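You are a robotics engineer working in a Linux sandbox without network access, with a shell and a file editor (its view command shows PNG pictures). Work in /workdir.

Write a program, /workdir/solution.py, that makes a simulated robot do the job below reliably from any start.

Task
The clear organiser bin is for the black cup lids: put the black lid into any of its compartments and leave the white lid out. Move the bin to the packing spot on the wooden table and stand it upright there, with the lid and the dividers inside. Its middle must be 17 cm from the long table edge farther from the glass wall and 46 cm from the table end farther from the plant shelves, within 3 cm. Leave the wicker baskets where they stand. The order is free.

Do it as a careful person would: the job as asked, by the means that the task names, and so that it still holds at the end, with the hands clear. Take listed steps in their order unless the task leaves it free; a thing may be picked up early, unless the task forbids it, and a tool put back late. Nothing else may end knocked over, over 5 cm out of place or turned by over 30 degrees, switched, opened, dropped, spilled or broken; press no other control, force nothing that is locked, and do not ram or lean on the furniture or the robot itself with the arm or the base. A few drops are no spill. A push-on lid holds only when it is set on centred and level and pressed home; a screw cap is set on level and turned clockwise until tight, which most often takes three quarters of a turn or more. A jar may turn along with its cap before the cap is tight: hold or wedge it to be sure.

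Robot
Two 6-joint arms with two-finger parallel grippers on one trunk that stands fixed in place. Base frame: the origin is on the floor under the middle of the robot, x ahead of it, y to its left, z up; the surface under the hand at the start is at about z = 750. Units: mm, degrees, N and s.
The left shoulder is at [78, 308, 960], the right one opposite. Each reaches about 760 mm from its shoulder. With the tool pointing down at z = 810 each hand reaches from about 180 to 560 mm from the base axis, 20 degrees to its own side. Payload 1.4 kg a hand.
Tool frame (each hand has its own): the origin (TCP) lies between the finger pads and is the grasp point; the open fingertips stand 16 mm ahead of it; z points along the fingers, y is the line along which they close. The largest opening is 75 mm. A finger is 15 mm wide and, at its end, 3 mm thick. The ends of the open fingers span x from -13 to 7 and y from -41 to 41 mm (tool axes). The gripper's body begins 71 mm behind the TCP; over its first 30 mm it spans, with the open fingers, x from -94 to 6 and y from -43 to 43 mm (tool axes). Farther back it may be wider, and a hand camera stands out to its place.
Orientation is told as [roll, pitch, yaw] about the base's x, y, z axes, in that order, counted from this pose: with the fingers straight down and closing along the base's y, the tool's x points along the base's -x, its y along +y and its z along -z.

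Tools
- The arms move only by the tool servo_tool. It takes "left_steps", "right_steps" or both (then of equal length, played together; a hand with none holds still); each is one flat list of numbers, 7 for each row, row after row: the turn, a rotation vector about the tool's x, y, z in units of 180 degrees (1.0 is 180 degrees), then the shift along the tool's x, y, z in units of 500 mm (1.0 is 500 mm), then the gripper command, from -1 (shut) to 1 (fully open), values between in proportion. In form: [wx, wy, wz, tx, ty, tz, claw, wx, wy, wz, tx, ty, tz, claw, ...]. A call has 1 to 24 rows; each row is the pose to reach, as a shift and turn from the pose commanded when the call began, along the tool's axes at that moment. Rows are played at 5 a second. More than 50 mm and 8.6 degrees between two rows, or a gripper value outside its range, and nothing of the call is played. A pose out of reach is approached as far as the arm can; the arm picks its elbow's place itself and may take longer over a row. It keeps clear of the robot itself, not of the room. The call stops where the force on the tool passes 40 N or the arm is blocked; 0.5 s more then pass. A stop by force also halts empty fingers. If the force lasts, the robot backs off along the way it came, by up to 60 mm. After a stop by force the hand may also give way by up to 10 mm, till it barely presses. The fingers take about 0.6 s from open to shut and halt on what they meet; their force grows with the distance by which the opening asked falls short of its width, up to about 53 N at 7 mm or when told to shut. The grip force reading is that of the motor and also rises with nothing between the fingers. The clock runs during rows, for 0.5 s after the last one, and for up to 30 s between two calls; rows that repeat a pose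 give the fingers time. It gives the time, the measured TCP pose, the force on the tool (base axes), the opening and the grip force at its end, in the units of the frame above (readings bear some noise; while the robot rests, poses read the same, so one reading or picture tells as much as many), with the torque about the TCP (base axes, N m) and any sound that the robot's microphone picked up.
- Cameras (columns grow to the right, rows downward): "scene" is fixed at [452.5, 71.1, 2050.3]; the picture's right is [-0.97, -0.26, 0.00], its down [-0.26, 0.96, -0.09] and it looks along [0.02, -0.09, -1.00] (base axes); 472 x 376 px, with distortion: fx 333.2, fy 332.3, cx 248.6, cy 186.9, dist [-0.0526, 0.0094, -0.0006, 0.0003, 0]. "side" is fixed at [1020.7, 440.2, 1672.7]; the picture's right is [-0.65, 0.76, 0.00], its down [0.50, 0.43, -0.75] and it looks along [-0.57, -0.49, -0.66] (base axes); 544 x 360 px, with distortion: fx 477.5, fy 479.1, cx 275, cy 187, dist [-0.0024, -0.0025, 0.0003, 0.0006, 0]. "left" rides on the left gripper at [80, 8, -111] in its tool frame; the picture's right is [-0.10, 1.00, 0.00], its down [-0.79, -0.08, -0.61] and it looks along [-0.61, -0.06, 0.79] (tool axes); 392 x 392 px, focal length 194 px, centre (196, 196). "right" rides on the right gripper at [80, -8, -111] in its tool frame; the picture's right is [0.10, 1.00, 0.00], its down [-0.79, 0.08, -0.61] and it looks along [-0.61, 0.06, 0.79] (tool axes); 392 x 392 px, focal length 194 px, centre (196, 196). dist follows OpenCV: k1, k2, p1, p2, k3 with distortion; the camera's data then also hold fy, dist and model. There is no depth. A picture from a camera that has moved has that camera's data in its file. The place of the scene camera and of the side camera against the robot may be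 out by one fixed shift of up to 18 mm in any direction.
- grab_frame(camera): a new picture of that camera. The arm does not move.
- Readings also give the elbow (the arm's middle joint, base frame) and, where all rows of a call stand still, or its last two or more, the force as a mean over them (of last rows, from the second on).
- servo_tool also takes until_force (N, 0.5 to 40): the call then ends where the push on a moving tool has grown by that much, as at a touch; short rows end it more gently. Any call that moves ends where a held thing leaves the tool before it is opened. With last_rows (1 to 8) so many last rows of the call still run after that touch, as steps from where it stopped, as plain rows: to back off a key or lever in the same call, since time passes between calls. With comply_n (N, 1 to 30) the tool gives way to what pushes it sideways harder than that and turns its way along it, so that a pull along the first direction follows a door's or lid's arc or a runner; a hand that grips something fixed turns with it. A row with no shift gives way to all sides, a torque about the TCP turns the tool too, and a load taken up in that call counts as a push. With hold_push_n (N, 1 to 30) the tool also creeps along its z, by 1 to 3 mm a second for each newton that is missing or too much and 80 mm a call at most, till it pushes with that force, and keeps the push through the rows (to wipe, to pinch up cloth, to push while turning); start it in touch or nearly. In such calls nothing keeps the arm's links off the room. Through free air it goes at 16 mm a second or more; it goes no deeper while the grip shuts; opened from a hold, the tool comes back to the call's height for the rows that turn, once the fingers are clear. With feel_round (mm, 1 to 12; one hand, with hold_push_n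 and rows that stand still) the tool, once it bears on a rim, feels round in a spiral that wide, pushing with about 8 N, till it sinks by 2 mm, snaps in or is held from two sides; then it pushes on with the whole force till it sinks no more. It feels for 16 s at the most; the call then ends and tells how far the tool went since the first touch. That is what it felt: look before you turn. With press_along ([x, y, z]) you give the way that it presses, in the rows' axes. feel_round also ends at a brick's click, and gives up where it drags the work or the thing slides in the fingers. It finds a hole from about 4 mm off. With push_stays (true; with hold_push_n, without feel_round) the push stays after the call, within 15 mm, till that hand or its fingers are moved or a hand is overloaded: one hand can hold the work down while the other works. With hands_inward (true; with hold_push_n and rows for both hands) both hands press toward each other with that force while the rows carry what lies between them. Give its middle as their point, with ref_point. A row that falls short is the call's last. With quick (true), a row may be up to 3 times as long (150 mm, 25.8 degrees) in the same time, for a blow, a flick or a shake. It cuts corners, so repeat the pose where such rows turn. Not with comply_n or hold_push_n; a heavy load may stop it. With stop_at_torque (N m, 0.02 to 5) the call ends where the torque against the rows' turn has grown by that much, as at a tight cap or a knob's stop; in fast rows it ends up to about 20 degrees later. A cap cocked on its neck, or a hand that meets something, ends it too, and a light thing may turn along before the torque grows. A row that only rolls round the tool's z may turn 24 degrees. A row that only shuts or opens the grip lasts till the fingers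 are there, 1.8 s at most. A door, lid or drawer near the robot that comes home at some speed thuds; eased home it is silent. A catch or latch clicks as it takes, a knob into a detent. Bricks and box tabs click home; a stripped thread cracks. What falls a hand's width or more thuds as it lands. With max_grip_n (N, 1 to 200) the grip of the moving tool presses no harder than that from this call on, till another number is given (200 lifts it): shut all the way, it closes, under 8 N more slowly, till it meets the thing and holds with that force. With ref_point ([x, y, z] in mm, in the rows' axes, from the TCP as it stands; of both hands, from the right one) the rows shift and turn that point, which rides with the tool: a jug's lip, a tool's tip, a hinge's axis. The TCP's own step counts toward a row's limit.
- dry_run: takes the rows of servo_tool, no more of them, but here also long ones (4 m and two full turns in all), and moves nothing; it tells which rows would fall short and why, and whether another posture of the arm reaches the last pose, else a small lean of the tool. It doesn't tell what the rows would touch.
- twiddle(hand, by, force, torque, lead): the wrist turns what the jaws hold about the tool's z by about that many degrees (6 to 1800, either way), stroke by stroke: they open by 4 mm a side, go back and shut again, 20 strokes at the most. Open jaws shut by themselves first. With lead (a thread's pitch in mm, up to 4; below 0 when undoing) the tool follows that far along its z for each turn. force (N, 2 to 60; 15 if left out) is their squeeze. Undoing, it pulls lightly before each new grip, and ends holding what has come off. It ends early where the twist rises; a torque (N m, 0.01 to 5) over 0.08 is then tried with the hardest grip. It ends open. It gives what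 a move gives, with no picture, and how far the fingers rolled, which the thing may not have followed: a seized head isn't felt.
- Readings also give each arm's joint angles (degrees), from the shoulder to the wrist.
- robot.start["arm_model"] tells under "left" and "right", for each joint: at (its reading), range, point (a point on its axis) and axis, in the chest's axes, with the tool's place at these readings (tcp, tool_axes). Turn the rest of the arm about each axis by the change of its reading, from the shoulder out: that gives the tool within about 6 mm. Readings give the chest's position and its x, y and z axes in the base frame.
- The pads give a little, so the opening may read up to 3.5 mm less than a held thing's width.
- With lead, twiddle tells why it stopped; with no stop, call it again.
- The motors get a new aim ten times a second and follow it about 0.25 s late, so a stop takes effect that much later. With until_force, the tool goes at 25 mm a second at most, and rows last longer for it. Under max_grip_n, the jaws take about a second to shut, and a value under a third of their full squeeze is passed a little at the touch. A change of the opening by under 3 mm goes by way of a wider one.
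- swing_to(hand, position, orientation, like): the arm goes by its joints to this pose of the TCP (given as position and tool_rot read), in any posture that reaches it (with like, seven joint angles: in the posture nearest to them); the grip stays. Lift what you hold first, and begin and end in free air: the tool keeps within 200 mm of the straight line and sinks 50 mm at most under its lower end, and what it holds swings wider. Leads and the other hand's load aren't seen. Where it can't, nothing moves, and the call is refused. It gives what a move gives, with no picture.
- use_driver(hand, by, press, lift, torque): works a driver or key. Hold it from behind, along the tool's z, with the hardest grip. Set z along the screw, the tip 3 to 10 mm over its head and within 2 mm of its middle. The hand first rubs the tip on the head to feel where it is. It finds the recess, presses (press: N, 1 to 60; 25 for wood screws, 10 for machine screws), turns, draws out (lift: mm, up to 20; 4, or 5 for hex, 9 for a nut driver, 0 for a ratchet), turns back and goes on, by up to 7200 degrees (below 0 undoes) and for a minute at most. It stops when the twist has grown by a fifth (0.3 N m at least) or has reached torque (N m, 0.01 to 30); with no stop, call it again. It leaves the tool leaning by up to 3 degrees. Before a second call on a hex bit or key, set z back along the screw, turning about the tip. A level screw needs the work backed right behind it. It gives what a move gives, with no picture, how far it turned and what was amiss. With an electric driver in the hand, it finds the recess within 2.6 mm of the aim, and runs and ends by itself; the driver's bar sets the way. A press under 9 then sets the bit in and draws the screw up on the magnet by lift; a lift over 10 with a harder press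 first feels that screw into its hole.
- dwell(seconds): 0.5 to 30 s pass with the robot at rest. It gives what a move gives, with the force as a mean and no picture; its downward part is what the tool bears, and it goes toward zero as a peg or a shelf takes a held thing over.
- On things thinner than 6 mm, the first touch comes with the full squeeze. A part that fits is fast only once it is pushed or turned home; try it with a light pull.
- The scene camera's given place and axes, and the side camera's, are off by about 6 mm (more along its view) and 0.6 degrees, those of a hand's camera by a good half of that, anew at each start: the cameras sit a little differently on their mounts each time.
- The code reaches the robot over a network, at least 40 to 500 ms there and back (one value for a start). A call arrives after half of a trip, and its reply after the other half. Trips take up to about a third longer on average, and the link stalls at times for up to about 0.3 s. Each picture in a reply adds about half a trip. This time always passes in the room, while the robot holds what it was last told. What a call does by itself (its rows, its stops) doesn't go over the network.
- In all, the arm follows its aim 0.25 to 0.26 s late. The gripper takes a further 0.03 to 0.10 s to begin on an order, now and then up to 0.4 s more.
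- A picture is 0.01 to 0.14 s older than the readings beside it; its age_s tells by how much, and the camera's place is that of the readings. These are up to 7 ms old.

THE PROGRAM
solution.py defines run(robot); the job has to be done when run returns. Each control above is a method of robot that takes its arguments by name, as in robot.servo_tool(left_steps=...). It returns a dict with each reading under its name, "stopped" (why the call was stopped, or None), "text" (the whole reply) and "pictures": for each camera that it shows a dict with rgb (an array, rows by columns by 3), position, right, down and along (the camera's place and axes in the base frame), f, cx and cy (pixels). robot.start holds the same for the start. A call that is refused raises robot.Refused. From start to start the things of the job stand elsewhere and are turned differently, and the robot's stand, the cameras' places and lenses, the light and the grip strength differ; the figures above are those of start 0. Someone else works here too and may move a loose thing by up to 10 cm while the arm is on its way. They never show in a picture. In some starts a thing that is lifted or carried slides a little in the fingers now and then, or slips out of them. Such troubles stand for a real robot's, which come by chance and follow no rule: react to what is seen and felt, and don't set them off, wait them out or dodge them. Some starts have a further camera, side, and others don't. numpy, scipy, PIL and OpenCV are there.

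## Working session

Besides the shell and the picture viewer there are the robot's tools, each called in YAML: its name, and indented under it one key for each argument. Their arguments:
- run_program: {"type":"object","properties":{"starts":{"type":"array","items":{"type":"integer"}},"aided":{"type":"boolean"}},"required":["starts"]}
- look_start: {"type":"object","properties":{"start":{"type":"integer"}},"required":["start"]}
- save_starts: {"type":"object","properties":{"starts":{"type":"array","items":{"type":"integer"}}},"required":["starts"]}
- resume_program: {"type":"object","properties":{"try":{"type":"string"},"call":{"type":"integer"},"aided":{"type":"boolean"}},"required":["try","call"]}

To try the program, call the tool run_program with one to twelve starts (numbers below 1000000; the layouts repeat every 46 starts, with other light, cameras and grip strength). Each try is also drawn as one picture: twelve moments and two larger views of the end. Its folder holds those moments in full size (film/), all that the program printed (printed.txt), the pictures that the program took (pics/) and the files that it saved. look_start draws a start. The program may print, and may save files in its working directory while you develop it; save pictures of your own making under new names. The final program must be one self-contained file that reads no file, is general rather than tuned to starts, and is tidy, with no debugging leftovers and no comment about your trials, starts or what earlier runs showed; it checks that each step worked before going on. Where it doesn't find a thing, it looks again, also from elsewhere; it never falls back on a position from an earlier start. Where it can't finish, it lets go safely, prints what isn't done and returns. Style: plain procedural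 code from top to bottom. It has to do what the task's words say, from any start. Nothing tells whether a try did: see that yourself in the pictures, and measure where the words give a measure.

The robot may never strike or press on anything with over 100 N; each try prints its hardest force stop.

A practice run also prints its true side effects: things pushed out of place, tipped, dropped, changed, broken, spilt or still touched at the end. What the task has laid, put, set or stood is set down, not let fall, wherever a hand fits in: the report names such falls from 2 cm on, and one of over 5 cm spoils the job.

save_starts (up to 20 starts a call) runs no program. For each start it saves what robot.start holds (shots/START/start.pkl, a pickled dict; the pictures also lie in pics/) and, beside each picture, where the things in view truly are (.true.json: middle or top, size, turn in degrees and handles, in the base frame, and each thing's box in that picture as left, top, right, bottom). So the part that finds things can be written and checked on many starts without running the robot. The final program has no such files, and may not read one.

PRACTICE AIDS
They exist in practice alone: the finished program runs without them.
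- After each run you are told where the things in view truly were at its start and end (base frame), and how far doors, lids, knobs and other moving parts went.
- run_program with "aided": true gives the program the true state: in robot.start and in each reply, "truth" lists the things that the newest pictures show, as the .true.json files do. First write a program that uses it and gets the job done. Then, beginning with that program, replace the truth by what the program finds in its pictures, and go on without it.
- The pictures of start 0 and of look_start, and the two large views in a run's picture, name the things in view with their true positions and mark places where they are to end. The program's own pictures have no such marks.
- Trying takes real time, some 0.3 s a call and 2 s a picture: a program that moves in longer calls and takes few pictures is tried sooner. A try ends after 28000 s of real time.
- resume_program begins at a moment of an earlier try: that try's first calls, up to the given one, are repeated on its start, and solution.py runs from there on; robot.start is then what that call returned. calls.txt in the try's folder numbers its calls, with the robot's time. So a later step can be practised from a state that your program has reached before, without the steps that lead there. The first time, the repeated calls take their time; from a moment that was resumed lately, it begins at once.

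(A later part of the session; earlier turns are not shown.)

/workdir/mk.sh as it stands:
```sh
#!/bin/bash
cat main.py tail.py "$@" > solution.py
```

```bash
cd /workdir && sed -n 700,1100p main.py; cat tail.py
```

```text
    seen = follow_bin(look(bot, 'right'), seen, 25)
    spot = clear_of_robot(spot, seen[0] - box[0])
    move(bot, 'right', wall_grasp(seen, roll), 15)
    bot.holds_bin = True
    if not 1 < set_fingers(bot, 'right', 0) < 9:
        raise Setback("the fingers missed the bin's wall")
    for stroke in range(4):
        now = find_bin(look(bot, 'scene'), box, 130, 12)
        if now is None and stroke > 0:
            break
        box = box if now is None else now
        if np.linalg.norm(box[:2] - spot[:2]) < 5:
            break
        position, axes = bot.aim['right'] if stroke else tool_pose(bot, 'right')
        rotation = yawed(0 if stroke else spot[5] - box[5])
        goal = np.r_[spot[:2], 0] + rotation @ (position - np.r_[box[:2], 0]), rotation @ axes
        if not reachable(bot, 'right', [goal], 0.5):
            raise Setback('the right hand cannot follow the bin to its spot')
        play(bot, 'right', straight(bot.aim['right'], goal, 15))
        if bot.reading['right_opening'] < 1:
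            raise Setback('the bin slipped out of the fingers')
        box = spot
    let_go_of_bin(bot)


def let_go_of_bin(bot):
    bot.holds_bin = False
    play(bot, 'right', straight(bot.aim['right'], tool_pose(bot, 'right'), 10))
    set_fingers(bot, 'right', 40)
    move(bot, 'right', backed(tool_pose(bot, 'right'), 60), 20)


# ---------------------------------------------------------------- the lid

def look_for_lid(bot, table, box):
    """Looks into the bin and over the table with the left hand for a lid that the scene camera does not show."""
    for point in (box[:3], *to_base(table, [(300, along, 0) for along in (700, 950, 1200)])):
        lid = find_lid(look_towards(bot, 'left', point), table, [TABLE_Z, TABLE_Z + COVER_HEIGHT], 0.7)
        if lid is not None:
            return lid
    raise Setback('the black lid is nowhere in view')


def inspect_lid(bot, table, lid):
    """Looks at the lid from above with the left hand.

    Gives its place, turned as the cover's edge in front of it, and how far its middle lies behind that edge.
    """
    views = [backed(pose_at(lid, [0, 0, 0], azimuth, pitch, 90), distance)
             for pitch, distance in ((60, 160), (50, 170), (70, 150), (40, 180)) for azimuth in (0, 20, 40)]
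    swing(bot, 'left', first_reachable(bot, 'left', views, 'a view of the lid'), FULL_OPENING)
    picture = look(bot, 'left')
    lid = find_lid(picture, table, TABLE_Z + np.arange(-30, 136, 15), 0.75)
    if lid is not None:
        lid = fit_lid(picture, lid, 12, (20, 20, 20, 3))
    if lid is None:
        raise Setback('the left hand does not see the black lid')
    if lid[2] < TABLE_Z + COVER_HEIGHT / 2:
        raise Setback('the lid lies on the table, where no finger gets under it')
    edge = find_cover_edge(picture, lid)
    if edge is None:
        raise Setback("the left hand does not see the basket's edge")
    return np.r_[lid[:5], edge[1]], edge[0]


def follow_lid(bot, lid, spread):
    """The lid's place from a new picture of the left hand."""
    now = fit_lid(look(bot, 'left'), lid, 12 * (spread[0] // 6), spread)
    if now is None or np.linalg.norm(now[:2] - lid[:2]) > 2.2 * spread[0]:
        raise Setback('the lid is not where it was')
    return now


def hook_pose(lid, pitch, slack=0.0, height=0.0):
    """The shut hand's pose when it reaches over the lid, with its fingertips `slack` behind it."""
    axes = tool_axes(0, pitch, 90)
    tip = [LID_PROFILE[-1][0] + 3 + 9 / np.tan(np.radians(pitch - 10)) + slack, 0, 9 + height]
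    return pose_at(lid, tip - FINGERTIP * axes[:, 2] + 2 * axes[:, 0], 0, pitch, 90)


def drag_lid(bot, lid, behind_edge):
    """Hooks the fingertips behind the lid and draws it forward till it overhangs the cover's edge."""
    way = behind_edge - OVERHANG_DEPTH
    for pitch in (55, 65, 50, 75, 45, 40, 35):
        poses = [hook_pose(lid, pitch, *point) for point in ((-20, 45), (8, 16), (8, 0), (-way, 0))]
        if solve_arm(bot, 'left', hook_pose(lid, pitch, 42))[1] >= 0 and reachable(bot, 'left', poses, 2):
            break
    else:
        return pull_lid_nearer(bot, lid, min(60, way - 10))
    swing(bot, 'left', hook_pose(lid, pitch, -20, 45), 0)
    lid = follow_lid(bot, lid, (12, 12, 12, 2.5))
    for height in (16, 0):
        move(bot, 'left', hook_pose(lid, pitch, 6, height), 8)
        lid = follow_lid(bot, lid, (7, 7, 3, 1))
    goal, hook = to_base(lid, [(-way, 0, 0), (6, 0, 0)])
    for _ in range(10):
        rest, slack = -to_local(lid, goal)[0], to_local(lid, hook)[0]
        if rest < 3 or slack < -25:
            break
        stroke = min(25, rest)
        move(bot, 'left', hook_pose(lid, pitch, slack - stroke), 6)
        hook = to_base(lid, [slack - stroke, 0, 0])
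        lid = follow_lid(bot, np.r_[to_base(lid, [min(0, 3 + max(0, slack) - stroke), 0, 0]), lid[3:]], (10, 8, 3, 1))
    move(bot, 'left', hook_pose(lid, pitch, 3), 6)
    move(bot, 'left', hook_pose(lid, pitch, 0, 45), 12)
    return lid


def press_pose(lid, azimuth, along, height):
    """The shut hand's pose with its fingertips `height` above the lid's top and `along` beyond its middle."""
    tip = yawed(azimuth) @ [along, 0, LID_HEIGHT + height]
    return backed(pose_at(lid, tip, azimuth, 60, 90), FINGERTIP)


def pull_lid_nearer(bot, lid, way):
    """Presses the fingertips on a lid that the hand cannot reach behind, and pulls it along."""
    azimuth = max((-25, 0, 25), key=lambda azimuth: solve_arm(bot, 'left', press_pose(lid, azimuth, -22, 0))[1])
    swing(bot, 'left', press_pose(lid, azimuth, -50, 35), 0)
    lid = follow_lid(bot, lid, (12, 12, 12, 2.5))
    for along, height in ((-24, 12), (-24, -5), (-24 - way, -5), (-24 - way, 35)):
        move(bot, 'left', press_pose(lid, azimuth, along, height), 8)
    return np.r_[to_base(lid, yawed(azimuth) @ [-way, 0, 0]), lid[3:]]


def pinch_pose(lid, grip, below=5.0, tipped=0.0, opening=FULL_OPENING):
    """The hand's pose with its lower finger `below` the lid's overhang.

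    With `tipped` the finger has raised the lid's rim by that angle, and has slid a little farther under it.
    """
    axes, heading, up = tool_axes(grip.azimuth, grip.pitch, 90), yawed(grip.azimuth)[:, 0], np.array([0, 0, 1.0])
    pitch, angle = np.radians([grip.pitch, tipped])
    depth = LID_RADIUS - grip.inset * heading[0]
    tip = np.array([-grip.inset, 0, 0]) - (depth * np.tan(pitch) + below) * up
    tip += 2 * LID_RADIUS * ((1 - np.cos(angle)) * heading + np.sin(angle) * up) + 6 * (angle / pitch) ** 3 * axes[:, 2]
    upwards = np.sin(pitch) * heading + np.cos(pitch) * up
    return pose_at(lid, tip - FINGERTIP * axes[:, 2] + opening / 2 * upwards - axes[:, 0], grip.azimuth, grip.pitch, 90)


def pinch_approach(lid, grip):
    """The poses by which the lower finger comes down in front of the lid and goes under it."""
    before = backed(pinch_pose(lid, grip, 8), 48)
    return [raised(before, 55), before, backed(pinch_pose(lid, grip, 6), 15), pinch_pose(lid, grip)]


def choose_grip(bot, lid, behind_edge):
    """The straightest and flattest way under the lid that the arm has room for."""
    for azimuth, pitch in [(0, 20), (0, 25), (15, 25), (30, 25), (0, 35), (15, 35), (30, 35), (45, 25), (45, 35), (15, 45),
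                           (30, 45), (45, 45), (60, 35), (45, 52), (30, 52)]:
        grip = SimpleNamespace(azimuth=azimuth, pitch=pitch, inset=max(behind_edge, 14) + 7 + 8 * np.sin(np.radians(azimuth)))
        poses = pinch_approach(lid, grip)
        if reachable(bot, 'left', poses + [raised(pose, -4) for pose in poses], 3):
            return grip
    raise Setback('the left hand cannot reach under the lid')


def pinch_lid(bot, lid, behind_edge):
    """Brings the lower finger under the overhang, tips the lid up till it lies on that finger, and shuts the hand."""
    grip = choose_grip(bot, lid, behind_edge)
    swing(bot, 'left', pinch_approach(lid, grip)[0], FULL_OPENING)
    lid = follow_lid(bot, lid, (12, 12, 12, 2.5))
    try:
        for stage, stride, doubt in ((1, 20, 8), (2, 8, 4)):
            move(bot, 'left', pinch_approach(lid, grip)[stage], stride)
            lid = follow_lid(bot, lid, (doubt, doubt, doubt, 1.5))
        move(bot, 'left', pinch_pose(lid, grip), 4)
    except Setback:
        play(bot, 'left', straight(bot.aim['left'], pinch_approach(lid, grip)[1], 8))
        raise
    arc = [pinch_pose(lid, grip, 0, share * (grip.pitch - 2), FULL_OPENING - share * (FULL_OPENING - 28))
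           for share in np.arange(1, 11) / 10]
    play(bot, 'left', [led(bot, 'left', pose) for pose in arc], 28)
    set_fingers(bot, 'left', 0, max_grip_n=30)
    deepen_grip(bot, grip)
    move(bot, 'left', raised(tool_pose(bot, 'left'), 30), 12)


def swivelled(bot, depth, angle, sink):
    """Poses that pitch the hand down by `angle` about the held lid's far edge, while it sinks by `sink`."""
    (position, axes), width = tool_pose(bot, 'left'), held_width(bot)
    far_edge = turn([lid_sag(width), 0, 0]) @ [0, 0, 2 * LID_RADIUS] - [0, width / 2, depth]
    turned = [(share, axes @ turn([share * angle, 0, 0])) for share in np.arange(1, 11) / 10]
    return [(position + (axes - new_axes) @ far_edge - [0, 0, share * sink], new_axes) for share, new_axes in turned]


def deepen_grip(bot, grip):
    """Stands the pinched lid up on the cover, slides the loosened fingers down it, and lays it flatter again."""
    for pitch in (60, 66, 54, 48):
        upwards = swivelled(bot, FIRST_DEPTH, pitch - grip.pitch, 10)
        deep = backed(upwards[-1], -10)
        if reachable(bot, 'left', upwards[1::2] + [deep], 2):
            play(bot, 'left', [led(bot, 'left', pose) for pose in upwards])
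            set_fingers(bot, 'left', 24)
            move(bot, 'left', deep, 4)
            set_fingers(bot, 'left', 0)
            play(bot, 'left', swivelled(bot, GRIP_DEPTH, grip.pitch - pitch, 0))
            return


def pick_up_lid(bot, table, lid):
    for _ in range(5):
        lid, behind_edge = inspect_lid(bot, table, lid)
        if behind_edge < OVERHANG_DEPTH + 6:
            bot.lid_source = lid
            return pinch_lid(bot, lid, behind_edge)
        lid = drag_lid(bot, lid, behind_edge)
    raise Setback('the lid does not come to the edge')


def holds_lid(bot):
    return bot.opening['left'] == 0 and 1.2 < bot.reading['left_opening'] < 26


def held_width(bot):
    if not holds_lid(bot):
        raise Setback('the lid is not in the fingers')
    return bot.reading['left_opening']


def lid_sag(width):
    """By how much the held lid hangs below the line of the fingers: the more it does, the farther they shut."""
    return np.clip(5 * (17 - width), 0, 60)


def leaning_pose(stand, width, height=0.0, share=None):
    """The hand's pose for standing the lid on its far edge, raised by `height`. The lid is taken to lie as far out
    as at the first pinch: it settles there when the grip is loosened, and the fingers have room in the bin.

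    With `share` the grip is loose and the lid has sunk that much of its way down, with its rim sliding along
    the lower finger to the tip.
    """
    pitch = min(RELEASE_PITCH - lid_sag(width) / 2, CARRY_PITCH if height > 30 else 90)
    lean, depth, opening = pitch + lid_sag(width), FIRST_DEPTH, width
    if share is not None:
        pitch, lean = pitch + share * (LAST_PITCH - pitch), lean + share * (LAST_LEAN - lean)
        depth, opening = depth - share ** 2 * (depth + FINGERTIP), LOOSE_OPENING
    rim = 2 * LID_RADIUS * turn([0, lean, 0]) @ [-1, 0, 0] + [0, 0, height]
    return pose_at(stand, rim + tool_axes(0, pitch, 90) @ [0, opening / 2, depth], 0, pitch, 90)


def lay_lid_down(bot, stand):
    """Stands the lid on its far edge, loosens the grip, and lowers the near edge till it slides off the finger."""
    move(bot, 'left', leaning_pose(stand, held_width(bot), 15), 12)
    width = held_width(bot)
    move(bot, 'left', leaning_pose(stand, width, -5), 5)
    set_fingers(bot, 'left', LOOSE_OPENING)
    arc = [leaning_pose(stand, width, 0, share) for share in np.arange(1, 15) / 14]
    play(bot, 'left', [led(bot, 'left', pose) for pose in arc])
    move(bot, 'left', backed(arc[-1], 20), 5)
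    move(bot, 'left', raised(backed(arc[-1], 35), 50), 20)


def stand_in_bin(box, compartment, azimuth):
    """Where the lid's far edge is to meet the floor of a front compartment."""
    point = np.array([-60, compartment, BIN_FLOOR]) + yawed(azimuth) @ [34, 0, 0]
    return np.r_[to_base(box, point), box[3:5], box[5] + azimuth]


def choose_compartment(bot, box):
    """The first front compartment that the arm has room for, and the direction in which the hand goes into it."""
    width = held_width(bot)
    for compartment in (128, 5, -117):
        for azimuth in (-20, -28, -10, 0):
            stand = stand_in_bin(box, compartment, azimuth)
            poses = [leaning_pose(stand, width, height) for height in (190, 45, -15)]
            last = leaning_pose(stand - [8, 0, 0, 0, 0, 0], width, -8, 1)
            if reachable(bot, 'left', poses + [last, backed(last, 35)], 6):
                return compartment, azimuth
    raise Setback('the left hand cannot reach into the bin')


def put_lid_in_bin(bot, box):
    """Carries the lid over the bin and lays it down in a front compartment."""
    rise(bot, 'left', 1020)
    swing(bot, 'left', leaning_pose(stand_in_bin(box, *choose_compartment(bot, box)), held_width(bot), 190))
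    box = follow_bin(look(bot, 'left'), box, 70)
    way_in = choose_compartment(bot, box)
    move(bot, 'left', leaning_pose(stand_in_bin(box, *way_in), held_width(bot), 140), 20)
    stand = stand_in_bin(follow_bin(look(bot, 'left'), box, 25), *way_in)
    move(bot, 'left', leaning_pose(stand, held_width(bot), 45), 20)
    lay_lid_down(bot, stand)


def carry_lid_back(bot):
    """Brings the held lid over the cover that it was taken from, and gives a place to stand it there."""
    stand = np.r_[to_base(bot.lid_source, [75, 0, 0]), bot.lid_source[3:]]
    rise(bot, 'left', 1020)
    swing(bot, 'left', leaning_pose(stand, held_width(bot), 90))
    return stand


def put_lid_back(bot):
    lay_lid_down(bot, carry_lid_back(bot))


# ---------------------------------------------------------------- the job

def next_step(bot, table, tolerance):
    """Looks at how things stand, notes what is still undone, and does it."""
    park(bot, 'right')
    if holds_lid(bot):
        carry_lid_back(bot)
    else:
        park(bot, 'left')
    picture, spot = look(bot, 'scene'), np.r_[to_base(table, SPOT), table[3:]]
    middle = np.r_[to_base(table, [300, 420, 0]), table[3:]]
    box = find_bin(picture, middle, 380, 32)
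    if box is None:
        box = look_for_bin(bot, middle)
    if np.linalg.norm(box[:2] - spot[:2]) > tolerance:
        bot.undone = 'the bin is not on its spot'
        return slide_bin(bot, box, spot)
    bot.undone = 'the black lid is not in the bin'
    if not holds_lid(bot):
        lid = find_lid(picture, table, [TABLE_Z, TABLE_Z + COVER_HEIGHT], 0.72)
        if lid is None:
            lid = look_for_lid(bot, table, box)
        if np.all(np.abs(to_local(box, lid[:3])[:2]) < [115, 185]):
            bot.undone = None
            return
        pick_up_lid(bot, table, np.r_[lid[:2], TABLE_Z + COVER_HEIGHT, lid[3:]])
    put_lid_in_bin(bot, box)


def attempt(step, bot, *arguments):
    """Runs a step and gives its result; after a setback the bin is let go and the result is None."""
    try:
        return step(bot, *arguments)
    except (Setback, bot.robot.Refused) as setback:
        print('Setback:', setback)
    if bot.holds_bin:
        attempt(let_go_of_bin, bot)


def run(robot):
    bot = connect(robot)
    calibrate_on_fingers(bot, robot.start['pictures']['left'])
    table = None
    for count in range(12):
        if table is None:
            table = attempt(survey, bot)
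        else:
            attempt(next_step, bot, table, min(10 + count, 20))
        if bot.undone is None:
            print('Done: the bin stands on its spot with the black lid in it.')
            return
    if holds_lid(bot):
        attempt(put_lid_back, bot)
    attempt(park, bot, 'right')
    if not holds_lid(bot):
        attempt(park, bot, 'left')
    print('Not done:', bot.undone)


# ======== development wrapper ========
import pickle, time, sys
np.set_printoptions(linewidth=220, suppress=True, precision=1)
import builtins
_log = open('log.txt', 'w', buffering=1)
def dprint(*a): builtins.print(*a, file=_log)
D = SimpleNamespace(n=0, truth={}, bot=None, depth=0)
class Spy:
    def __init__(s, r): s.r = r; s.start = r.start; s.Refused = r.Refused; s.note(r.start)
    def note(s, rep):
        for t in rep.get('truth', []):
            k = t['name']
            if k == 'cup lid':
                if 'white' not in D.truth and t['centre'][2] < 800 or 'white' in D.truth and np.linalg.norm(np.array(t['centre']) - D.truth['white']['centre']) < 3: k = 'white'
                else: k = 'black'
            if k in ('black', 'clear organiser bin', 'large basket lid', 'large lidded basket'):
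                o = D.truth.get(k)
                if o is None or np.linalg.norm(np.array(o['centre']) - t['centre']) > 1.5 or abs(o['tilt'] - t['tilt']) > 1: dprint('      TRUE', k, t['centre'], 'yaw', t['yaw'], 'tilt', t['tilt'], t.get('foot_top_z'))
                else: continue
            D.truth[k] = t
    def servo_tool(s, **kw):
        rep = s.r.servo_tool(**kw); D.n += 1; h = 'left' if 'left_steps' in kw else 'right'
        dprint('%3d' % D.n, '%.0fs' % rep['time'], sys._getframe(2).f_code.co_name, h, len(kw[h + '_steps']) // 7, 'p', rep[h + '_position'], 'F', rep[h + '_wrist_force'], 'open', rep[h + '_opening'], rep[h + '_grasp_force'], 'q', np.round(np.array(rep[h + '_joint angles'])[JOINTS]).astype(int), rep['stopped'] or '', rep.get('sound') or '')
        return rep
    def grab_frame(s, camera):
        rep = s.r.grab_frame(camera=camera); D.n += 1; s.note(rep); D.rep = rep
        return rep
    def dry_run(s, **kw):
        rep = s.r.dry_run(**kw); D.n += 1
        if 'short' in rep['text']: dprint('%3d' % D.n, 'dry', sys._getframe(2).f_code.co_name, rep['text'][:150])
        return rep
    def swing_to(s, **kw):
        rep = s.r.swing_to(**kw); D.n += 1; dprint('%3d' % D.n, 'swing_to', kw['hand'], np.array(rep[kw['hand'] + '_position']) - kw['position'])
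        return rep
    def dwell(s, **kw):
        rep = s.r.dwell(**kw); D.n += 1; dprint('%3d' % D.n, 'dwell', rep['left_position'], rep['right_position'])
        return rep
    def __getattr__(s, k): return getattr(s.r, k)
def _wrap(name, show):
    f = globals()[name]
    def g(*a, **k):
        r = f(*a, **k); show(r, a); return r
    globals()[name] = g
def _look(r, a):
    bot = a[0]; pickle.dump(dict(pic=r, cam=a[1], reading={k: v for k, v in bot.reading.items() if k != 'pictures'}, truth=dict(D.truth), mount={h: dict(m, rgb=np.zeros((392, 392, 0))) for h, m in bot.mount.items()}, shift=bot.camera_shift), open('g%03d_%s.pkl' % (D.n, a[1]), 'wb'))
def _say(name): return lambda r, a: dprint('    %d' % D.n, name, r)
def _moved(r, a):
    p = tool_pose(a[0], a[1]); dprint('        err', p[0] - a[2][0], turn_vector(p[1] @ a[2][1].T))
def _cal(r, a): dprint('    shift', a[0].camera_shift['left'], round(a[0].finger_match, 2))
_wrap('look', _look); _wrap('move', _moved); _wrap('swing', _moved); _wrap('calibrate_on_fingers', _cal)
for _n in ('fit_bin', 'clear_of_robot', 'fit_lid', 'find_lid', 'find_cover_edge', 'find_near_edge', 'find_right_end', 'survey', 'choose_grip', 'choose_compartment'): _wrap(_n, _say(_n))
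def print(*a):
    dprint(*a); builtins.print(*a)
_run = run
def run(robot):
    _run(Spy(robot))
```

```bash
cd /workdir && ./mk.sh && ls && for f in e1.py e2.py e3.py e4.py e5.py; do echo "=== $f"; head -50 $f; done
```

```text
bin_best.pkl
bin_best2.pkl
bin_cases.pkl
dbg.py
dev.py
e1.py
e2.py
e3.py
e4.py
e5.py
edge_cases.pkl
lg.sh
lib0.py
main.py
main_v1.py
main_v2.py
main_v3.py
main_v4.py
main_v5.py
mk.sh
mont.py
o.txt
pics
resume.py
runs
sets.py
shots
show.py
showg.py
solution.py
start0
summ.py
t1.py
t10.py
t11.py
t12.py
t13.py
t14.py
t15.py
t16.py
t17.py
t18.py
t19.py
t2.py
t20.py
t21.py
t22.py
t23.py
t24.py
t3.py
t30.py
t31.py
t32.py
t33.py
t34.py
t35.py
t36.py
t37.py
t38.py
t39.py
t4.py
t40.py
t41.py
t42.py
t43.py
t44.py
t5.py
t50.py
t51.py
t52.py
t53.py
t54.py
t55.py
t56.py
t57.py
t6.py
t60.py
t61.py
t62.py
t63.py
t64.py
t65.py
t66.py
t67.py
t7.py
t70.py
t71.py
t72.py
t73.py
t74.py
t75.py
t76.py
t77.py
t78.py
t79.py
t8.py
t80.py
t9.py
tail.py
util.py
v
vis0.py
vis1.py
x1.py
x2.py
x3.py
x4.py
x5.py
x6.py
x7.py
xc.py
=== e1.py

def run(robot):
    bot = connect(Spy(robot))
    for h in SIDES: rise(bot, h)
    park(bot, 'right')
    L = np.array([430., 70, 930]); ax = tool_axes(-45, 15, -32)
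    swing(bot, 'left', (L + [0, 0, 60], ax), 18)
    move(bot, 'left', (L, ax))
    mid = L + ax @ [-35, 0, -35]
    m = bot.mount['right']
    for view_az, view_pitch, dist in ((45, 50, 230), (45, 62, 240), (65, 55, 240), (45, 50, 200)):
        R = tool_axes(view_az, view_pitch, 0)
        d = R @ (m['along'] - 0.35 * m['down']); d /= np.linalg.norm(d)
        p = mid - dist * d - R @ m['position']
        dprint(p, solve_arm(bot, 'right', (p, R)))
        if reachable(bot, 'right', [(p, R)]):
            swing(bot, 'right', (p + [-10, -10, 10], R)); move(bot, 'right', (p, R)); look(bot, 'right')
    look(bot, 'left')
=== e2.py
def black(r):
    return [t for t in truth('cup lid', r) if abs(t['centre'][1] - 331) > 3 or t['centre'][2] > 765][0]
def look(x0):
    r = grab('left'); o = fit_lid(r['pictures']['left'], x0)
    try: t = black(r); print('   lid', np.round(o[0], 1), o[1:3], 'true', t['centre'], t['tilt'])
    except IndexError: print('   lid', np.round(o[0], 1), o[1:3])
    return o[0]
def exact(h, p, R, **kw):
    move(h, p, R, say=False, **kw); move(h, p, R, **kw)
def run(robot):
    init(robot)
    move('left', [384, 457, 960], tool(0, 80))
    L = np.array([524, 266, 850, 0, 0.])
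    for pitch, hh, off, push, F in [(60, 9.5, 24, 6, 10), (60, 2, 34, 8, 10), (80, 9.5, 24, 6, 10), (40, 6, 30, 8, 10)]:
        print('TRIAL', pitch, hh, off, push, F)
        R = tool(0, pitch)
        low = R @ [6, 0, 16]; far = R @ [-4, 0, 16]
        def at(L, off, hh): return np.array([L[0] - off - far[0], L[1], L[2] + hh - low[2]])
        move('left', at(L, off + 10, hh + 45), R, grip=1)
        t = black(grab('side'))['centre']
        L = look([t[0] + 4, t[1] - 4, t[2] - 12, 0, 0])
        exact('left', at(L, off + 8, hh + 15), R)
        L = look(L)
        exact('left', at(L, off + 4, hh), R, speed=8)
        exact('left', at(L, off - push, hh), R, speed=4)
        look(L)
        p, Rc = pose('left')
        move('left', p, Rc, grip=-1, hold=5, max_grip_n=F)
        look(L)
        move('left', p + [0, 0, 30], Rc, speed=10)
        look(L + [0, 0, 30, 0, 0]); print(black(grab('side')))
        move('left', p + [0, 0, 2], Rc, speed=10)
        move('left', pose('left')[0], Rc, grip=1, hold=3)
        move('left', p + [-10, 0, 40], Rc)
=== e3.py
def run(robot):
    init(robot); rng = np.random.default_rng(1); log = []
    for h, sgn in (('left', 1), ('right', -1)):
        m = robot.start['arm_model'][h]
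        C = list(pose(h)); qc = np.array(m['at'])[J]
        def goq(q, hold=0):
            nonlocal qc
            n = int(max(1, np.ceil(np.abs(q - qc).max() / 4))); flat = []
            for k in list(range(1, n + 1)) + [n] * hold:
                p, R = fk(m, qc + (q - qc) * k / n)[:2]
                flat += [*(Rot.from_matrix(C[1].T @ R).as_rotvec() / np.pi), *(C[1].T @ (p - C[0]) / 500), 1]
            r = robot.servo_tool(**{h + '_steps': [float(x) for x in flat]}); C[:] = p, R; qc = q.copy()
            log.append((h, q.copy(), np.array(r[h + '_joint angles'])[J], p, R, r))
            if r['stopped']: print(r['stopped'])
        for p, R in [([330, sgn * 330, 960], tool(0, 60)), ([420, sgn * 280, 1000], tool(0, 25, 90)), ([480, sgn * 200, 1030], tool(-15 * sgn, 55, 60))]:
            q0, e, mg = ik(m, np.array(p, float), R, qc); print(e, mg)
            goq(q0)
            for i in range(16):
                goq(q0 + rng.normal(0, 1, 6) * [1, 1, 1, 1.5, 2, 2] * (1.5 if i < 9 else 0.6), hold=3 * (i % 4 == 3))
            r = robot.dwell(seconds=3); log.append((h, qc.copy(), np.array(r[h + '_joint angles'])[J], C[0], C[1], r))
    pickle.dump((robot.start['arm_model'], log), open('log.pkl', 'wb'))
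=== e4.py
def black():
    ts = [t for t in truth('cup lid') if np.linalg.norm(np.array(t['centre']) - S.white) > 3]
    return ts[0] if ts else None
def look(x0):
    p = grab('left'); x, g, s = fit_lid(p, x0, hand_mask(p, *pose('left'), S.r['left_opening']))
    t = black(); print('   lid', x.round(1), g.sum(), s.sum(), 'true', t and (t['centre'], t['tilt']))
    return x
def run(robot):
    init(robot); S.last = robot.start; h = 'left'
    lids = [np.array(t['centre']) for t in truth('cup lid')]
    S.white = min(lids, key=lambda c: c[2]); c = max(lids, key=lambda c: c[2])
    B = np.array(truth('clear organiser bin')[0]['centre'])
    x, g, s = fit_fingers(robot.start['pictures'][h], *pose(h), 1); S.shift[h] = x; print(x, g.mean())
    pitch, pp = {550: (25, 60), 538: (35, 75), 555: (48, 68)}[int(B[0])]
    print('PITCH', pitch, pp)
    p, R = pose('right'); move('right', [300, -400, 1000], tool(-15, 80))
    L = np.array([c[0], c[1], 853, 0, 0.])
    def at(L, r, dz=0, w=22):
        R = turn([L[3], L[4], 0]); T = tool(0, pitch, 90); z = T[:, 2]; n = np.cross(z, [0, 1, 0])
        tip = np.array([-46.7 + r, 0, -max(r, 0) * np.tan(np.radians(pitch)) + dz])
        return L[:3] + R @ (tip - 16 * z + w / 2 * n + 1 * T[:, 0]), R @ T
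    p, R = at(L, -35, 20)
    move(h, pose(h)[0] + [0, 0, 40], pose(h)[1])
    move(h, p + [0, 0, 30], R, grip=0.5)
    move(h, p, R)
    L = look(L)
    exact(h, *at(L, -8, -5), speed=15)
    L = look(L)
    exact(h, *at(L, 13), speed=6)
    look(L); grab('side')
    grip(h, 0, hold=5, max_grip_n=20)
    look(L); grab('side')
    p, R = pose(h)
    move(h, p + [-5, 0, 50], R, speed=10)
    grab(h); grab('side'); print(black())
    T = tool(0, pp, 90); z = T[:, 2]
    foot = np.array([B[0] - 5 - 118 + 94 * np.cos(np.radians(pp)) + 35, B[1] + 120, 754])
    p = foot - 94 * z
    move(h, pose(h)[0] + [0, 0, 80], pose(h)[1])
    move(h, p + [-20, 0, 180], tool(-15, min(pp, 60), 90))
    grab(h); grab('side'); print(black())
    move(h, p + [0, 0, 110], T)
    exact(h, p + [0, 0, 20], T, speed=15)
    grab(h); grab('side'); print(black())
    exact(h, p + [0, 0, 5], T, speed=5)
    grab(h); grab('side'); print(black())
    grip(h, 36, hold=4)
    grab(h); grab('side'); print(black())
    move(h, pose(h)[0] - 30 * z, T, speed=6)
    grab(h); grab('side'); print(black())
=== e5.py
def binpose():
    t = truth('clear organiser bin')[0]; return np.array(t['centre']), t['yaw'] + 90, t['tilt']
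def run(robot):
    init(robot); S.last = robot.start
    B, az, _ = binpose(); A = Rz(az); ex, ey = A[:, 0], A[:, 1]
    c = max([np.array(t['centre']) for t in truth('cup lid')], key=lambda c: c[2])
    o = c * [1, 1, 0] - 340 * ex - 880 * ey
    for h in ('left', 'right'):
        p, R = pose(h); move(h, [p[0], p[1], 1000], tool(0, 80))
    for h, s in (('left', 1), ('right', -1)):
        a = az + 75 * s
        travel(h, Rz(a) @ [300, 0, 1020] + [60, 300 * s, 0], tool(a, 75))
    grab('scene'); grab('side'); grab('left'); grab('right')
    h = 'right'
    by = (B - o) @ ey
    for x, y, z, pitch, g in ((60, by * .6, 1120, 65, -1), (60, by * .6, 1120, 65, 1), (100, by * .6, 1200, 55, 1)):
        travel(h, o + A @ [x, y, z], tool(az, pitch), g)
        grab(h)
    G = o + 170 * ex + 460 * ey; B0 = B * [1, 1, 0]
    best = []
    for roll in (90, -90):
        for off in (0, -110, 110):
            r = [ik(S.M[h], cc - 120 * ex + off * ey + [0, 0, z], tool(az, 84, roll), joints(h), 80) for cc in (B0, G) for z in (840, 930)]
            best.append((min(mg if e < 1 else -1 for q, e, mg in r) - abs(off) * .1, roll, off))
    print(best); _, roll, off = max(best); T = tool(az, 84, roll)
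    w = B0 - 120 * ex + off * ey
    travel(h, w + [0, 0, 980], tool(az, 75, roll), 0.6); grab(h)
    move(h, w + [0, 0, 920], T); grab(h)
    move(h, w + [0, 0, 838], T, speed=15); grab(h); grab('side'); print(binpose())
    grip(h, 0, hold=5, max_grip_n=200); grab(h); grab('side'); print(binpose())
    p, R = pose(h)
    for k in (.33, .66, 1):
        move(h, p + (G - B0) * k, R, speed=15); grab('scene'); print(binpose(), G)
    grab(h); grab('side')
    grip(h, 40); grab('side'); print(binpose())
    move(h, pose(h)[0] + [0, 0, 110], T); grab(h); print(binpose())
    travel(h, o + A @ [60, 300, 1120], tool(az, 65), 1); grab(h)
    a = az - 75
    travel(h, Rz(a) @ [300, 0, 1020] + [60, -300, 0], tool(a, 75))
    grab('scene'); print(binpose(), G)
```

```bash
cd /workdir && ls runs | tail -40; ls runs/036_start48 | head -80; cat showg.py; cat lg.sh
```

```text
027_start13
027_start14
027_start2
027_start8
027_start9
028_start12
028_start14
028_start9
029_start12
029_start13
029_start14
029_start3
029_start4
029_start5
029_start8
029_start9
030_start14
031_start1
031_start10
031_start14
031_start15
031_start29
031_start32
031_start5
031_start6
032_start48
032_start49
032_start51
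032_start53
032_start55
032_start57
032_start59
032_start62
032_start63
032_start64
032_start65
036_start48
036_start55
036_start59
036_start82
calls.txt
film
film.png
g005_scene.pkl
g010_scene.pkl
g013_right.pkl
g016_scene.pkl
g019_right.pkl
g021_right.pkl
g024_scene.pkl
g027_scene.pkl
g030_scene.pkl
g038_scene.pkl
g041_left.pkl
g044_left.pkl
g047_left.pkl
g050_left.pkl
g052_left.pkl
g054_left.pkl
g056_left.pkl
g058_left.pkl
g063_left.pkl
g066_left.pkl
g068_left.pkl
g070_left.pkl
g086_scene.pkl
g089_left.pkl
g092_left.pkl
g097_left.pkl
g100_left.pkl
g102_left.pkl
g104_left.pkl
g106_left.pkl
g108_left.pkl
g110_left.pkl
g115_left.pkl
g118_left.pkl
g120_left.pkl
g122_left.pkl
g124_left.pkl
g129_left.pkl
g132_left.pkl
g134_left.pkl
g136_left.pkl
g145_scene.pkl
g148_left.pkl
g151_left.pkl
g154_left.pkl
g157_left.pkl
g160_left.pkl
g163_left.pkl
g165_left.pkl
g167_left.pkl
g169_left.pkl
g171_left.pkl
g173_left.pkl
g175_left.pkl
g180_left.pkl
g183_left.pkl
g185_left.pkl
g187_left.pkl
g189_left.pkl
g194_left.pkl
g197_scene.pkl
g200_left.pkl
g203_left.pkl
g206_left.pkl
g209_scene.pkl
g212_left.pkl
g215_left.pkl
g218_left.pkl
g221_scene.pkl
g224_left.pkl
g227_left.pkl
g230_left.pkl
g233_scene.pkl
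g236_left.pkl
g239_left.pkl
g242_left.pkl
g245_scene.pkl
import sys,glob
from util import *
sc=float(sys.argv[1]); n=int(sys.argv[2]); ims=[]
for pat in sys.argv[3:]:
    for f in sorted(glob.glob('runs/'+pat+'.pkl')):
        im=pickle.load(open(f,'rb'))['pic']['rgb']; im=np.uint8(255*(im/255.)**0.8)
        im=cv2.resize(im,None,fx=sc,fy=sc,interpolation=cv2.INTER_CUBIC)
        cv2.putText(im,f[5:-4],(5,18),0,0.5,(255,255,0),1); ims.append(im)
mont(ims,n,'v/a.png'); print(len(ims))
#!/bin/bash
# lg.sh run from to : log lines between call numbers
awk -v a=$2 -v b=$3 '{ if ($1 ~ /^[0-9]+$/) n=$1; if (n>=a && n<=b) print }' runs/$1/log.txt | grep -v "shift" | sed -e 's/np.float64//g' -e 's/  */ /g' -e 's/\([0-9]\.[0-9]\)[0-9]*/\1/g' | awk '/^ err/{printf " %s",$0;next}{printf "\n%s",$0}' | cut -c1-210; echo
```

```bash
cd /workdir && python showg.py 1.2 4 '036_start48/g063_left' '036_start48/g070_left' '036_start48/g089_left' '036_start48/g092_left' '036_start48/g100_left' '036_start48/g110_left' '036_start48/g115_left' '036_start48/g120_left' '036_start48/g129_left' '036_start48/g132_left' '036_start48/g134_left' '036_start48/g136_left'; ./lg.sh 036_start48 66 145
```

```text
12

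 66 fit_lid [557.8 209.4 871.6 -1.8 -3.1 1.9]
 67 126s move left 3 p [483.9, 208.2, 909.0] F [1.0, 1.2, 2.3] open 75.1 0.0 q [ 28 21 145 -57 118 -79]   err [-0.5 0.9 0.3] [-0. 0.2 0. ]
 68 fit_lid [553.6 210.7 872.2 -2.1 -3.6 1.9]
 69 128s move left 4 p [511.6, 208.6, 904.3] F [-2.9, -0.1, 1.1] open 75.1 0.0 q [ 25 26 140 -58 116 -80]   err [ 0.1 -0.9 3.1] [-0.3 -0.6 0.2]
 70 fit_lid [552.9 213.9 871.5 -2. -4. 1.9]
 71 129s move left 4 p [524.9, 213.3, 897.8] F [-2.6, -0.4, 0.7] open 75.1 0.1 q [ 24 29 138 -59 114 -81]   err [-0. 0.3 0.7] [-0. -0.3 -0.2]
 72 133s pinch_lid left 10 p [522.7, 214.4, 903.5] F [-2.1, -0.1, -1.7] open 28.1 0.0 q [ 24 27 138 -56 114 -80] 
 73 135s set_fingers left 4 p [525.2, 213.6, 908.6] F [-0.7, 0.9, -2.5] open 17.7 26.2 q [ 24 27 137 -57 114 -80] 
 75 138s deepen_grip left 10 p [563.1, 216.5, 943.2] F [-5.4, 0.6, -0.4] open 17.7 26.5 q [ 17 27 88 31 98 -73] 
 76 140s set_fingers left 4 p [563.2, 216.4, 943.2] F [-5.1, 0.6, -1.4] open 23.5 0.0 q [ 17 27 88 31 98 -73] 
 77 141s move left 3 p [569.0, 215.9, 935.1] F [1.6, -0.4, -0.8] open 23.5 0.0 q [ 17 29 88 30 99 -73]   err [-0.2 -0.6 1.3] [0. 0. 0.1]
 78 143s set_fingers left 4 p [570.9, 216.5, 936.2] F [-2.1, 0.7, 0.0] open 16.6 26.1 q [ 17 29 88 30 98 -73] 
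 79 146s deepen_grip left 10 p [541.1, 214.3, 910.6] F [2.1, -0.6, 1.9] open 16.1 26.2 q [ 23 29 134 -58 113 -80] 
 80 147s move left 4 p [540.6, 214.4, 937.6] F [-3.3, 2.8, 0.1] open 16.1 26.7 q [ 23 23 133 -50 113 -80]   err [-0.5 0.1 -3. ] [ 0.2 0.5 -0. ]
 82 149s move left 4 p [540.0, 216.2, 1016.0] F [0.8, -0.2, 0.3] open 0.0 0.7 q [ 22 10 127 -30 113 -80] stopped in row 4 (left hand): the held thing left the tool; the commanded pose is now the measured one 
Setback: the left hand stopped: stopped in row 4 (left hand): the held thing left the tool; the commanded pose is now the measured one
 83 156s swing left 24 p [176.1, 601.6, 1003.4] F [-0.7, -2.6, -3.8] open 69.1 0.0 q [-67 4 95 62 92 -7] 
 84 157s swing left 2 p [138.4, 589.1, 1015.9] F [0.3, -3.0, -3.5] open 75.4 0.0 q [-75 3 92 70 90 0]   err [ 0.1 -0.4 -4.1] [-0.8 0.4 -0.6]
 85 swing_to left [-0.3 -0.3 -3.8]
 TRUE black [621.0, 220.0, 863.0] yaw -124.0 tilt 180 [853.0, 872.0]
 86 fit_bin [ 394.3 -201.7 751.2 -0. 0. 0.8]
 88 167s swing left 23 p [199.2, 90.2, 1097.7] F [1.7, -2.0, 2.4] open 0.1 31.5 q [56 -9 85 82 90 0]   err [ 0.6 -1.7 -2.3] [0. 0.3 0.4]
 89 find_lid None
 91 169s swing left 6 p [275.1, 177.6, 1098.6] F [-1.2, -0.4, -0.9] open 0.1 31.4 q [ 30 -10 85 82 90 0]   err [-2.5 0.7 -1.4] [ 0.1 0.3 -0.3]
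 92 find_lid [697.4 204.7 853. 0. 0. -0.1]
 94 173s swing left 11 p [615.5, 202.8, 993.0] F [-12.3, 3.4, -4.3] open 75.2 0.0 q [ 16 46 44 60 98 -76]   err [-1.9 -2. 1.4] [-0.5 -0.3 -0. ]
 96 dwell [616.6, 202.5, 995.4] [135.7, -588.2, 1020.8]
 97 find_lid [633.4 212.8 870. 0. 0. -0.1]
 97 fit_lid [631.3 214.8 879. 1.1 0.2 -0.1]
 97 find_cover_edge ((78.0), (-1.0))
 99 180s swing left 5 p [652.1, 213.8, 936.4] F [10.5, -3.8, 0.5] open 3.8 0.1 q [ 15 45 64 33 99 -80]   err [-1.3 -1.3 -8.8] [-0. 0.9 -0.2]
 100 fit_lid [625.2 215.9 879.7 2.4 -0.3 -1.1]
101 183s move left 5 p [672.0, 214.9, 919.5] F [-7.2, 2.7, 0.7] open 0.0 31.6 q [ 15 50 60 31 100 -81]   err [-1. -0.6 2.3] [-0.2 -0.1 -0. ]
 102 fit_lid [623.1 215.6 878. 2.5 -0.5 -1.1]
103 185s move left 3 p [670.0, 216.3, 899.2] F [-4.1, 0.6, 0.0] open 0.0 32.3 q [ 15 50 64 26 101 -81]   err [-0.9 0.6 -0.5] [0.1 0.2 0.1]
 104 fit_lid [620.8 213.8 877.5 2.6 -0.7 -1.1]
105 188s move left 8 p [642.7, 215.0, 893.4] F [7.5, -0.9, -0.5] open 0.0 31.2 q [ 16 45 76 21 102 -80]   err [-0.8 0.6 -5.7] [0.4 0.8 0.1]
 TRUE black [597.0, 219.0, 863.0] yaw -121.0 tilt 180 [853.0, 873.0]
 106 fit_lid [596.2 211.2 877.7 2.8 -0.7 -1.1]
107 191s move left 6 p [618.5, 212.3, 893.8] F [4.6, -0.8, -0.7] open 0.0 32.1 q [ 17 40 84 18 102 -80]   err [ 0.1 0.6 -5.5] [ 0. 0.7 -0.1]
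 TRUE black [574.0, 217.0, 863.0] yaw -120.0 tilt 180 [853.0, 872.0]
 108 fit_lid [573.3 210.3 878.2 2.9 -0.8 -1.1]
109 193s move left 3 p [604.3, 210.4, 895.3] F [9.9, -2.7, -0.4] open 0.0 31.9 q [ 18 36 89 16 102 -79]   err [-0.5 -0.2 -4.7] [-0. 0.7 -0.2]
 TRUE black [561.0, 215.0, 863.0] yaw -118.0 tilt 180 [853.0, 872.0]
 110 fit_lid [559.9 208.2 878. 3. -0.9 -1.1]
111 194s move left 1 p [603.5, 207.3, 895.8] F [2.0, 0.2, -0.8] open 0.0 32.0 q [ 18 36 89 16 103 -79]   err [-1.1 -0.9 -4.2] [0.2 0.3 0.1]
112 196s move left 4 p [600.0, 206.5, 939.6] F [0.8, 0.2, -1.2] open 0.0 31.7 q [ 18 33 85 24 103 -79]   err [-0.9 0.6 -5.3] [ 0. 0.3 -0. ]
114 198s swing left 5 p [480.2, 201.9, 1014.1] F [5.3, -1.6, 2.7] open 75.1 0.0 q [ 24 13 91 49 104 -72]   err [ 2.4 -0.6 -1.1] [-0.2 -0.1 -0.2]
 115 find_lid [565.4 208.9 885. 0. 0. -0.1]
 115 fit_lid [571.3 206.2 881.1 1.8 1.1 -0.1]
 115 find_cover_edge ((25.0), (2.9))
117 202s swing left 6 p [590.7, 204.9, 950.8] F [1.2, -1.0, 0.0] open 30.1 0.1 q [ 19 36 74 39 103 -73]   err [-3. -2.3 3. ] [-0.2 -0.2 -0. ]
 118 fit_lid [566. 210.6 876.3 2.6 0.1 2.9]
119 205s move left 6 p [614.8, 213.9, 918.7] F [-3.7, 1.3, 1.2] open 0.0 31.2 q [ 17 41 73 32 103 -75]   err [1.6 0.6 4.1] [-0.2 -0.4 -0. ]
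 120 fit_lid [563. 210.4 872. 3.1 0. 2.9]
121 208s move left 4 p [609.7, 212.5, 896.2] F [5.9, -1.1, 1.5] open 0.0 31.7 q [ 17 41 78 28 104 -75]   err [-0.5 -1.1 2. ] [-0.1 -0.4 -0.1]
 122 fit_lid [560.4 207.6 872.7 3.2 0.1 2.9]
123 210s move left 3 p [598.8, 210.3, 889.3] F [2.9, 1.0, -1.4] open 0.0 31.8 q [ 18 40 81 27 104 -74]   err [-0.8 -0.1 -5.7] [0.2 0.7 0. ]
 TRUE black [550.0, 213.0, 863.0] yaw -116.0 tilt 180 [853.0, 872.0]
 124 fit_lid [549. 205.4 873.1 3.3 0. 2.9]
125 212s move left 2 p [593.0, 208.2, 890.5] F [5.2, -1.7, -1.5] open 0.0 31.9 q [ 19 39 82 27 105 -74]   err [-0.2 -0.2 -4.9] [0. 0.7 0. ]
126 213s move left 5 p [588.9, 206.3, 934.2] F [-4.2, 1.7, -2.4] open 0.0 32.2 q [ 19 36 77 36 105 -74]   err [-1.3 0.7 -6.1] [ 0.2 1. -0.2]
128 215s swing left 5 p [470.9, 193.4, 1008.3] F [4.7, -2.7, 1.9] open 75.1 0.1 q [ 26 14 89 51 106 -66]   err [ 1.8 0.1 -2.9] [ 0. 0.5 -0.3]
 TRUE black [546.0, 213.0, 863.0] yaw -116.0 tilt 180 [853.0, 872.0]
 129 find_lid [553.4 204.9 885. 0. 0. -0.1]
 129 fit_lid [556.6 201.9 878.2 1.1 1. -0.1]
 129 find_cover_edge ((10.0), (2.9))
 130 choose_grip namespace(azimuth=0, pitch=20, inset=(21.0))
131 220s swing left 9 p [490.6, 196.8, 969.4] F [5.0, -2.0, -1.8] open 75.1 0.0 q [ 29 8 135 -28 120 -78]   err [ 1.4 0.1 -4.7] [ 0.1 0.8 -0.1]
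 132 fit_lid [548.9 202.3 878.8 1.5 3. 2.9]
133 222s move left 3 p [482.1, 196.8, 922.3] F [-0.2, 0.6, 2.0] open 75.1 0.0 q [ 30 15 140 -38 120 -77]   err [-0.8 0.1 0.3] [-0.2 -0. 0. ]
 134 fit_lid [550.3 201. 876.2 1.4 4. 2.9]
135 225s move left 5 p [514.0, 197.8, 908.9] F [-4.2, 0.3, 1.5] open 75.1 0.0 q [ 27 22 133 -38 118 -78]   err [-1.3 0.5 -0.3] [ 0.1 -0.2 0.1]
 TRUE black [557.0, 213.0, 863.0] yaw -115.0 tilt 180 [853.0, 872.0]
 136 fit_lid [556.5 205.9 876.8 1.9 4.2 2.9]
137 227s move left 6 p [534.4, 202.3, 905.3] F [-3.0, -0.1, 0.9] open 75.1 0.1 q [ 25 25 129 -37 116 -80]   err [-1. -0.5 0.6] [-0.2 -0.1 0. ]
138 231s pinch_lid left 10 p [535.9, 202.7, 915.1] F [-2.2, 0.8, 0.1] open 28.0 0.1 q [ 25 24 128 -35 116 -80] 
139 233s set_fingers left 4 p [537.1, 202.4, 915.5] F [-0.3, 0.4, -1.2] open 0.0 0.1 q [ 25 24 128 -34 116 -80] 
Setback: the lid is not in the fingers
141 235s move left 4 p [536.3, 202.6, 997.1] F [-0.7, -0.7, -2.4] open 0.0 0.1 q [ 25 12 120 -15 116 -80]   err [-0.8 0.2 -2.9] [ 0.1 0.3 -0.1]
142 241s swing left 24 p [175.6, 600.2, 1003.3] F [-0.4, -1.1, -4.2] open 69.4 0.1 q [-67 4 95 63 92 -7] 
143 242s swing left 2 p [137.9, 588.9, 1015.1] F [-0.8, -4.1, -2.6] open 75.1 0.0 q [-75 3 93 70 90 0]   err [-0.4 -0.6 -4.9] [-0.5 0.7 -0.1]
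144 swing_to left [-0.1 -0.6 -4.6]
 TRUE black [636.0, 205.0, 863.0] yaw -138.0 tilt 180 [853.0, 872.0]
 145 fit_bin [ 394.3 -201.7 751.2 -0. 0. 0.8]
```

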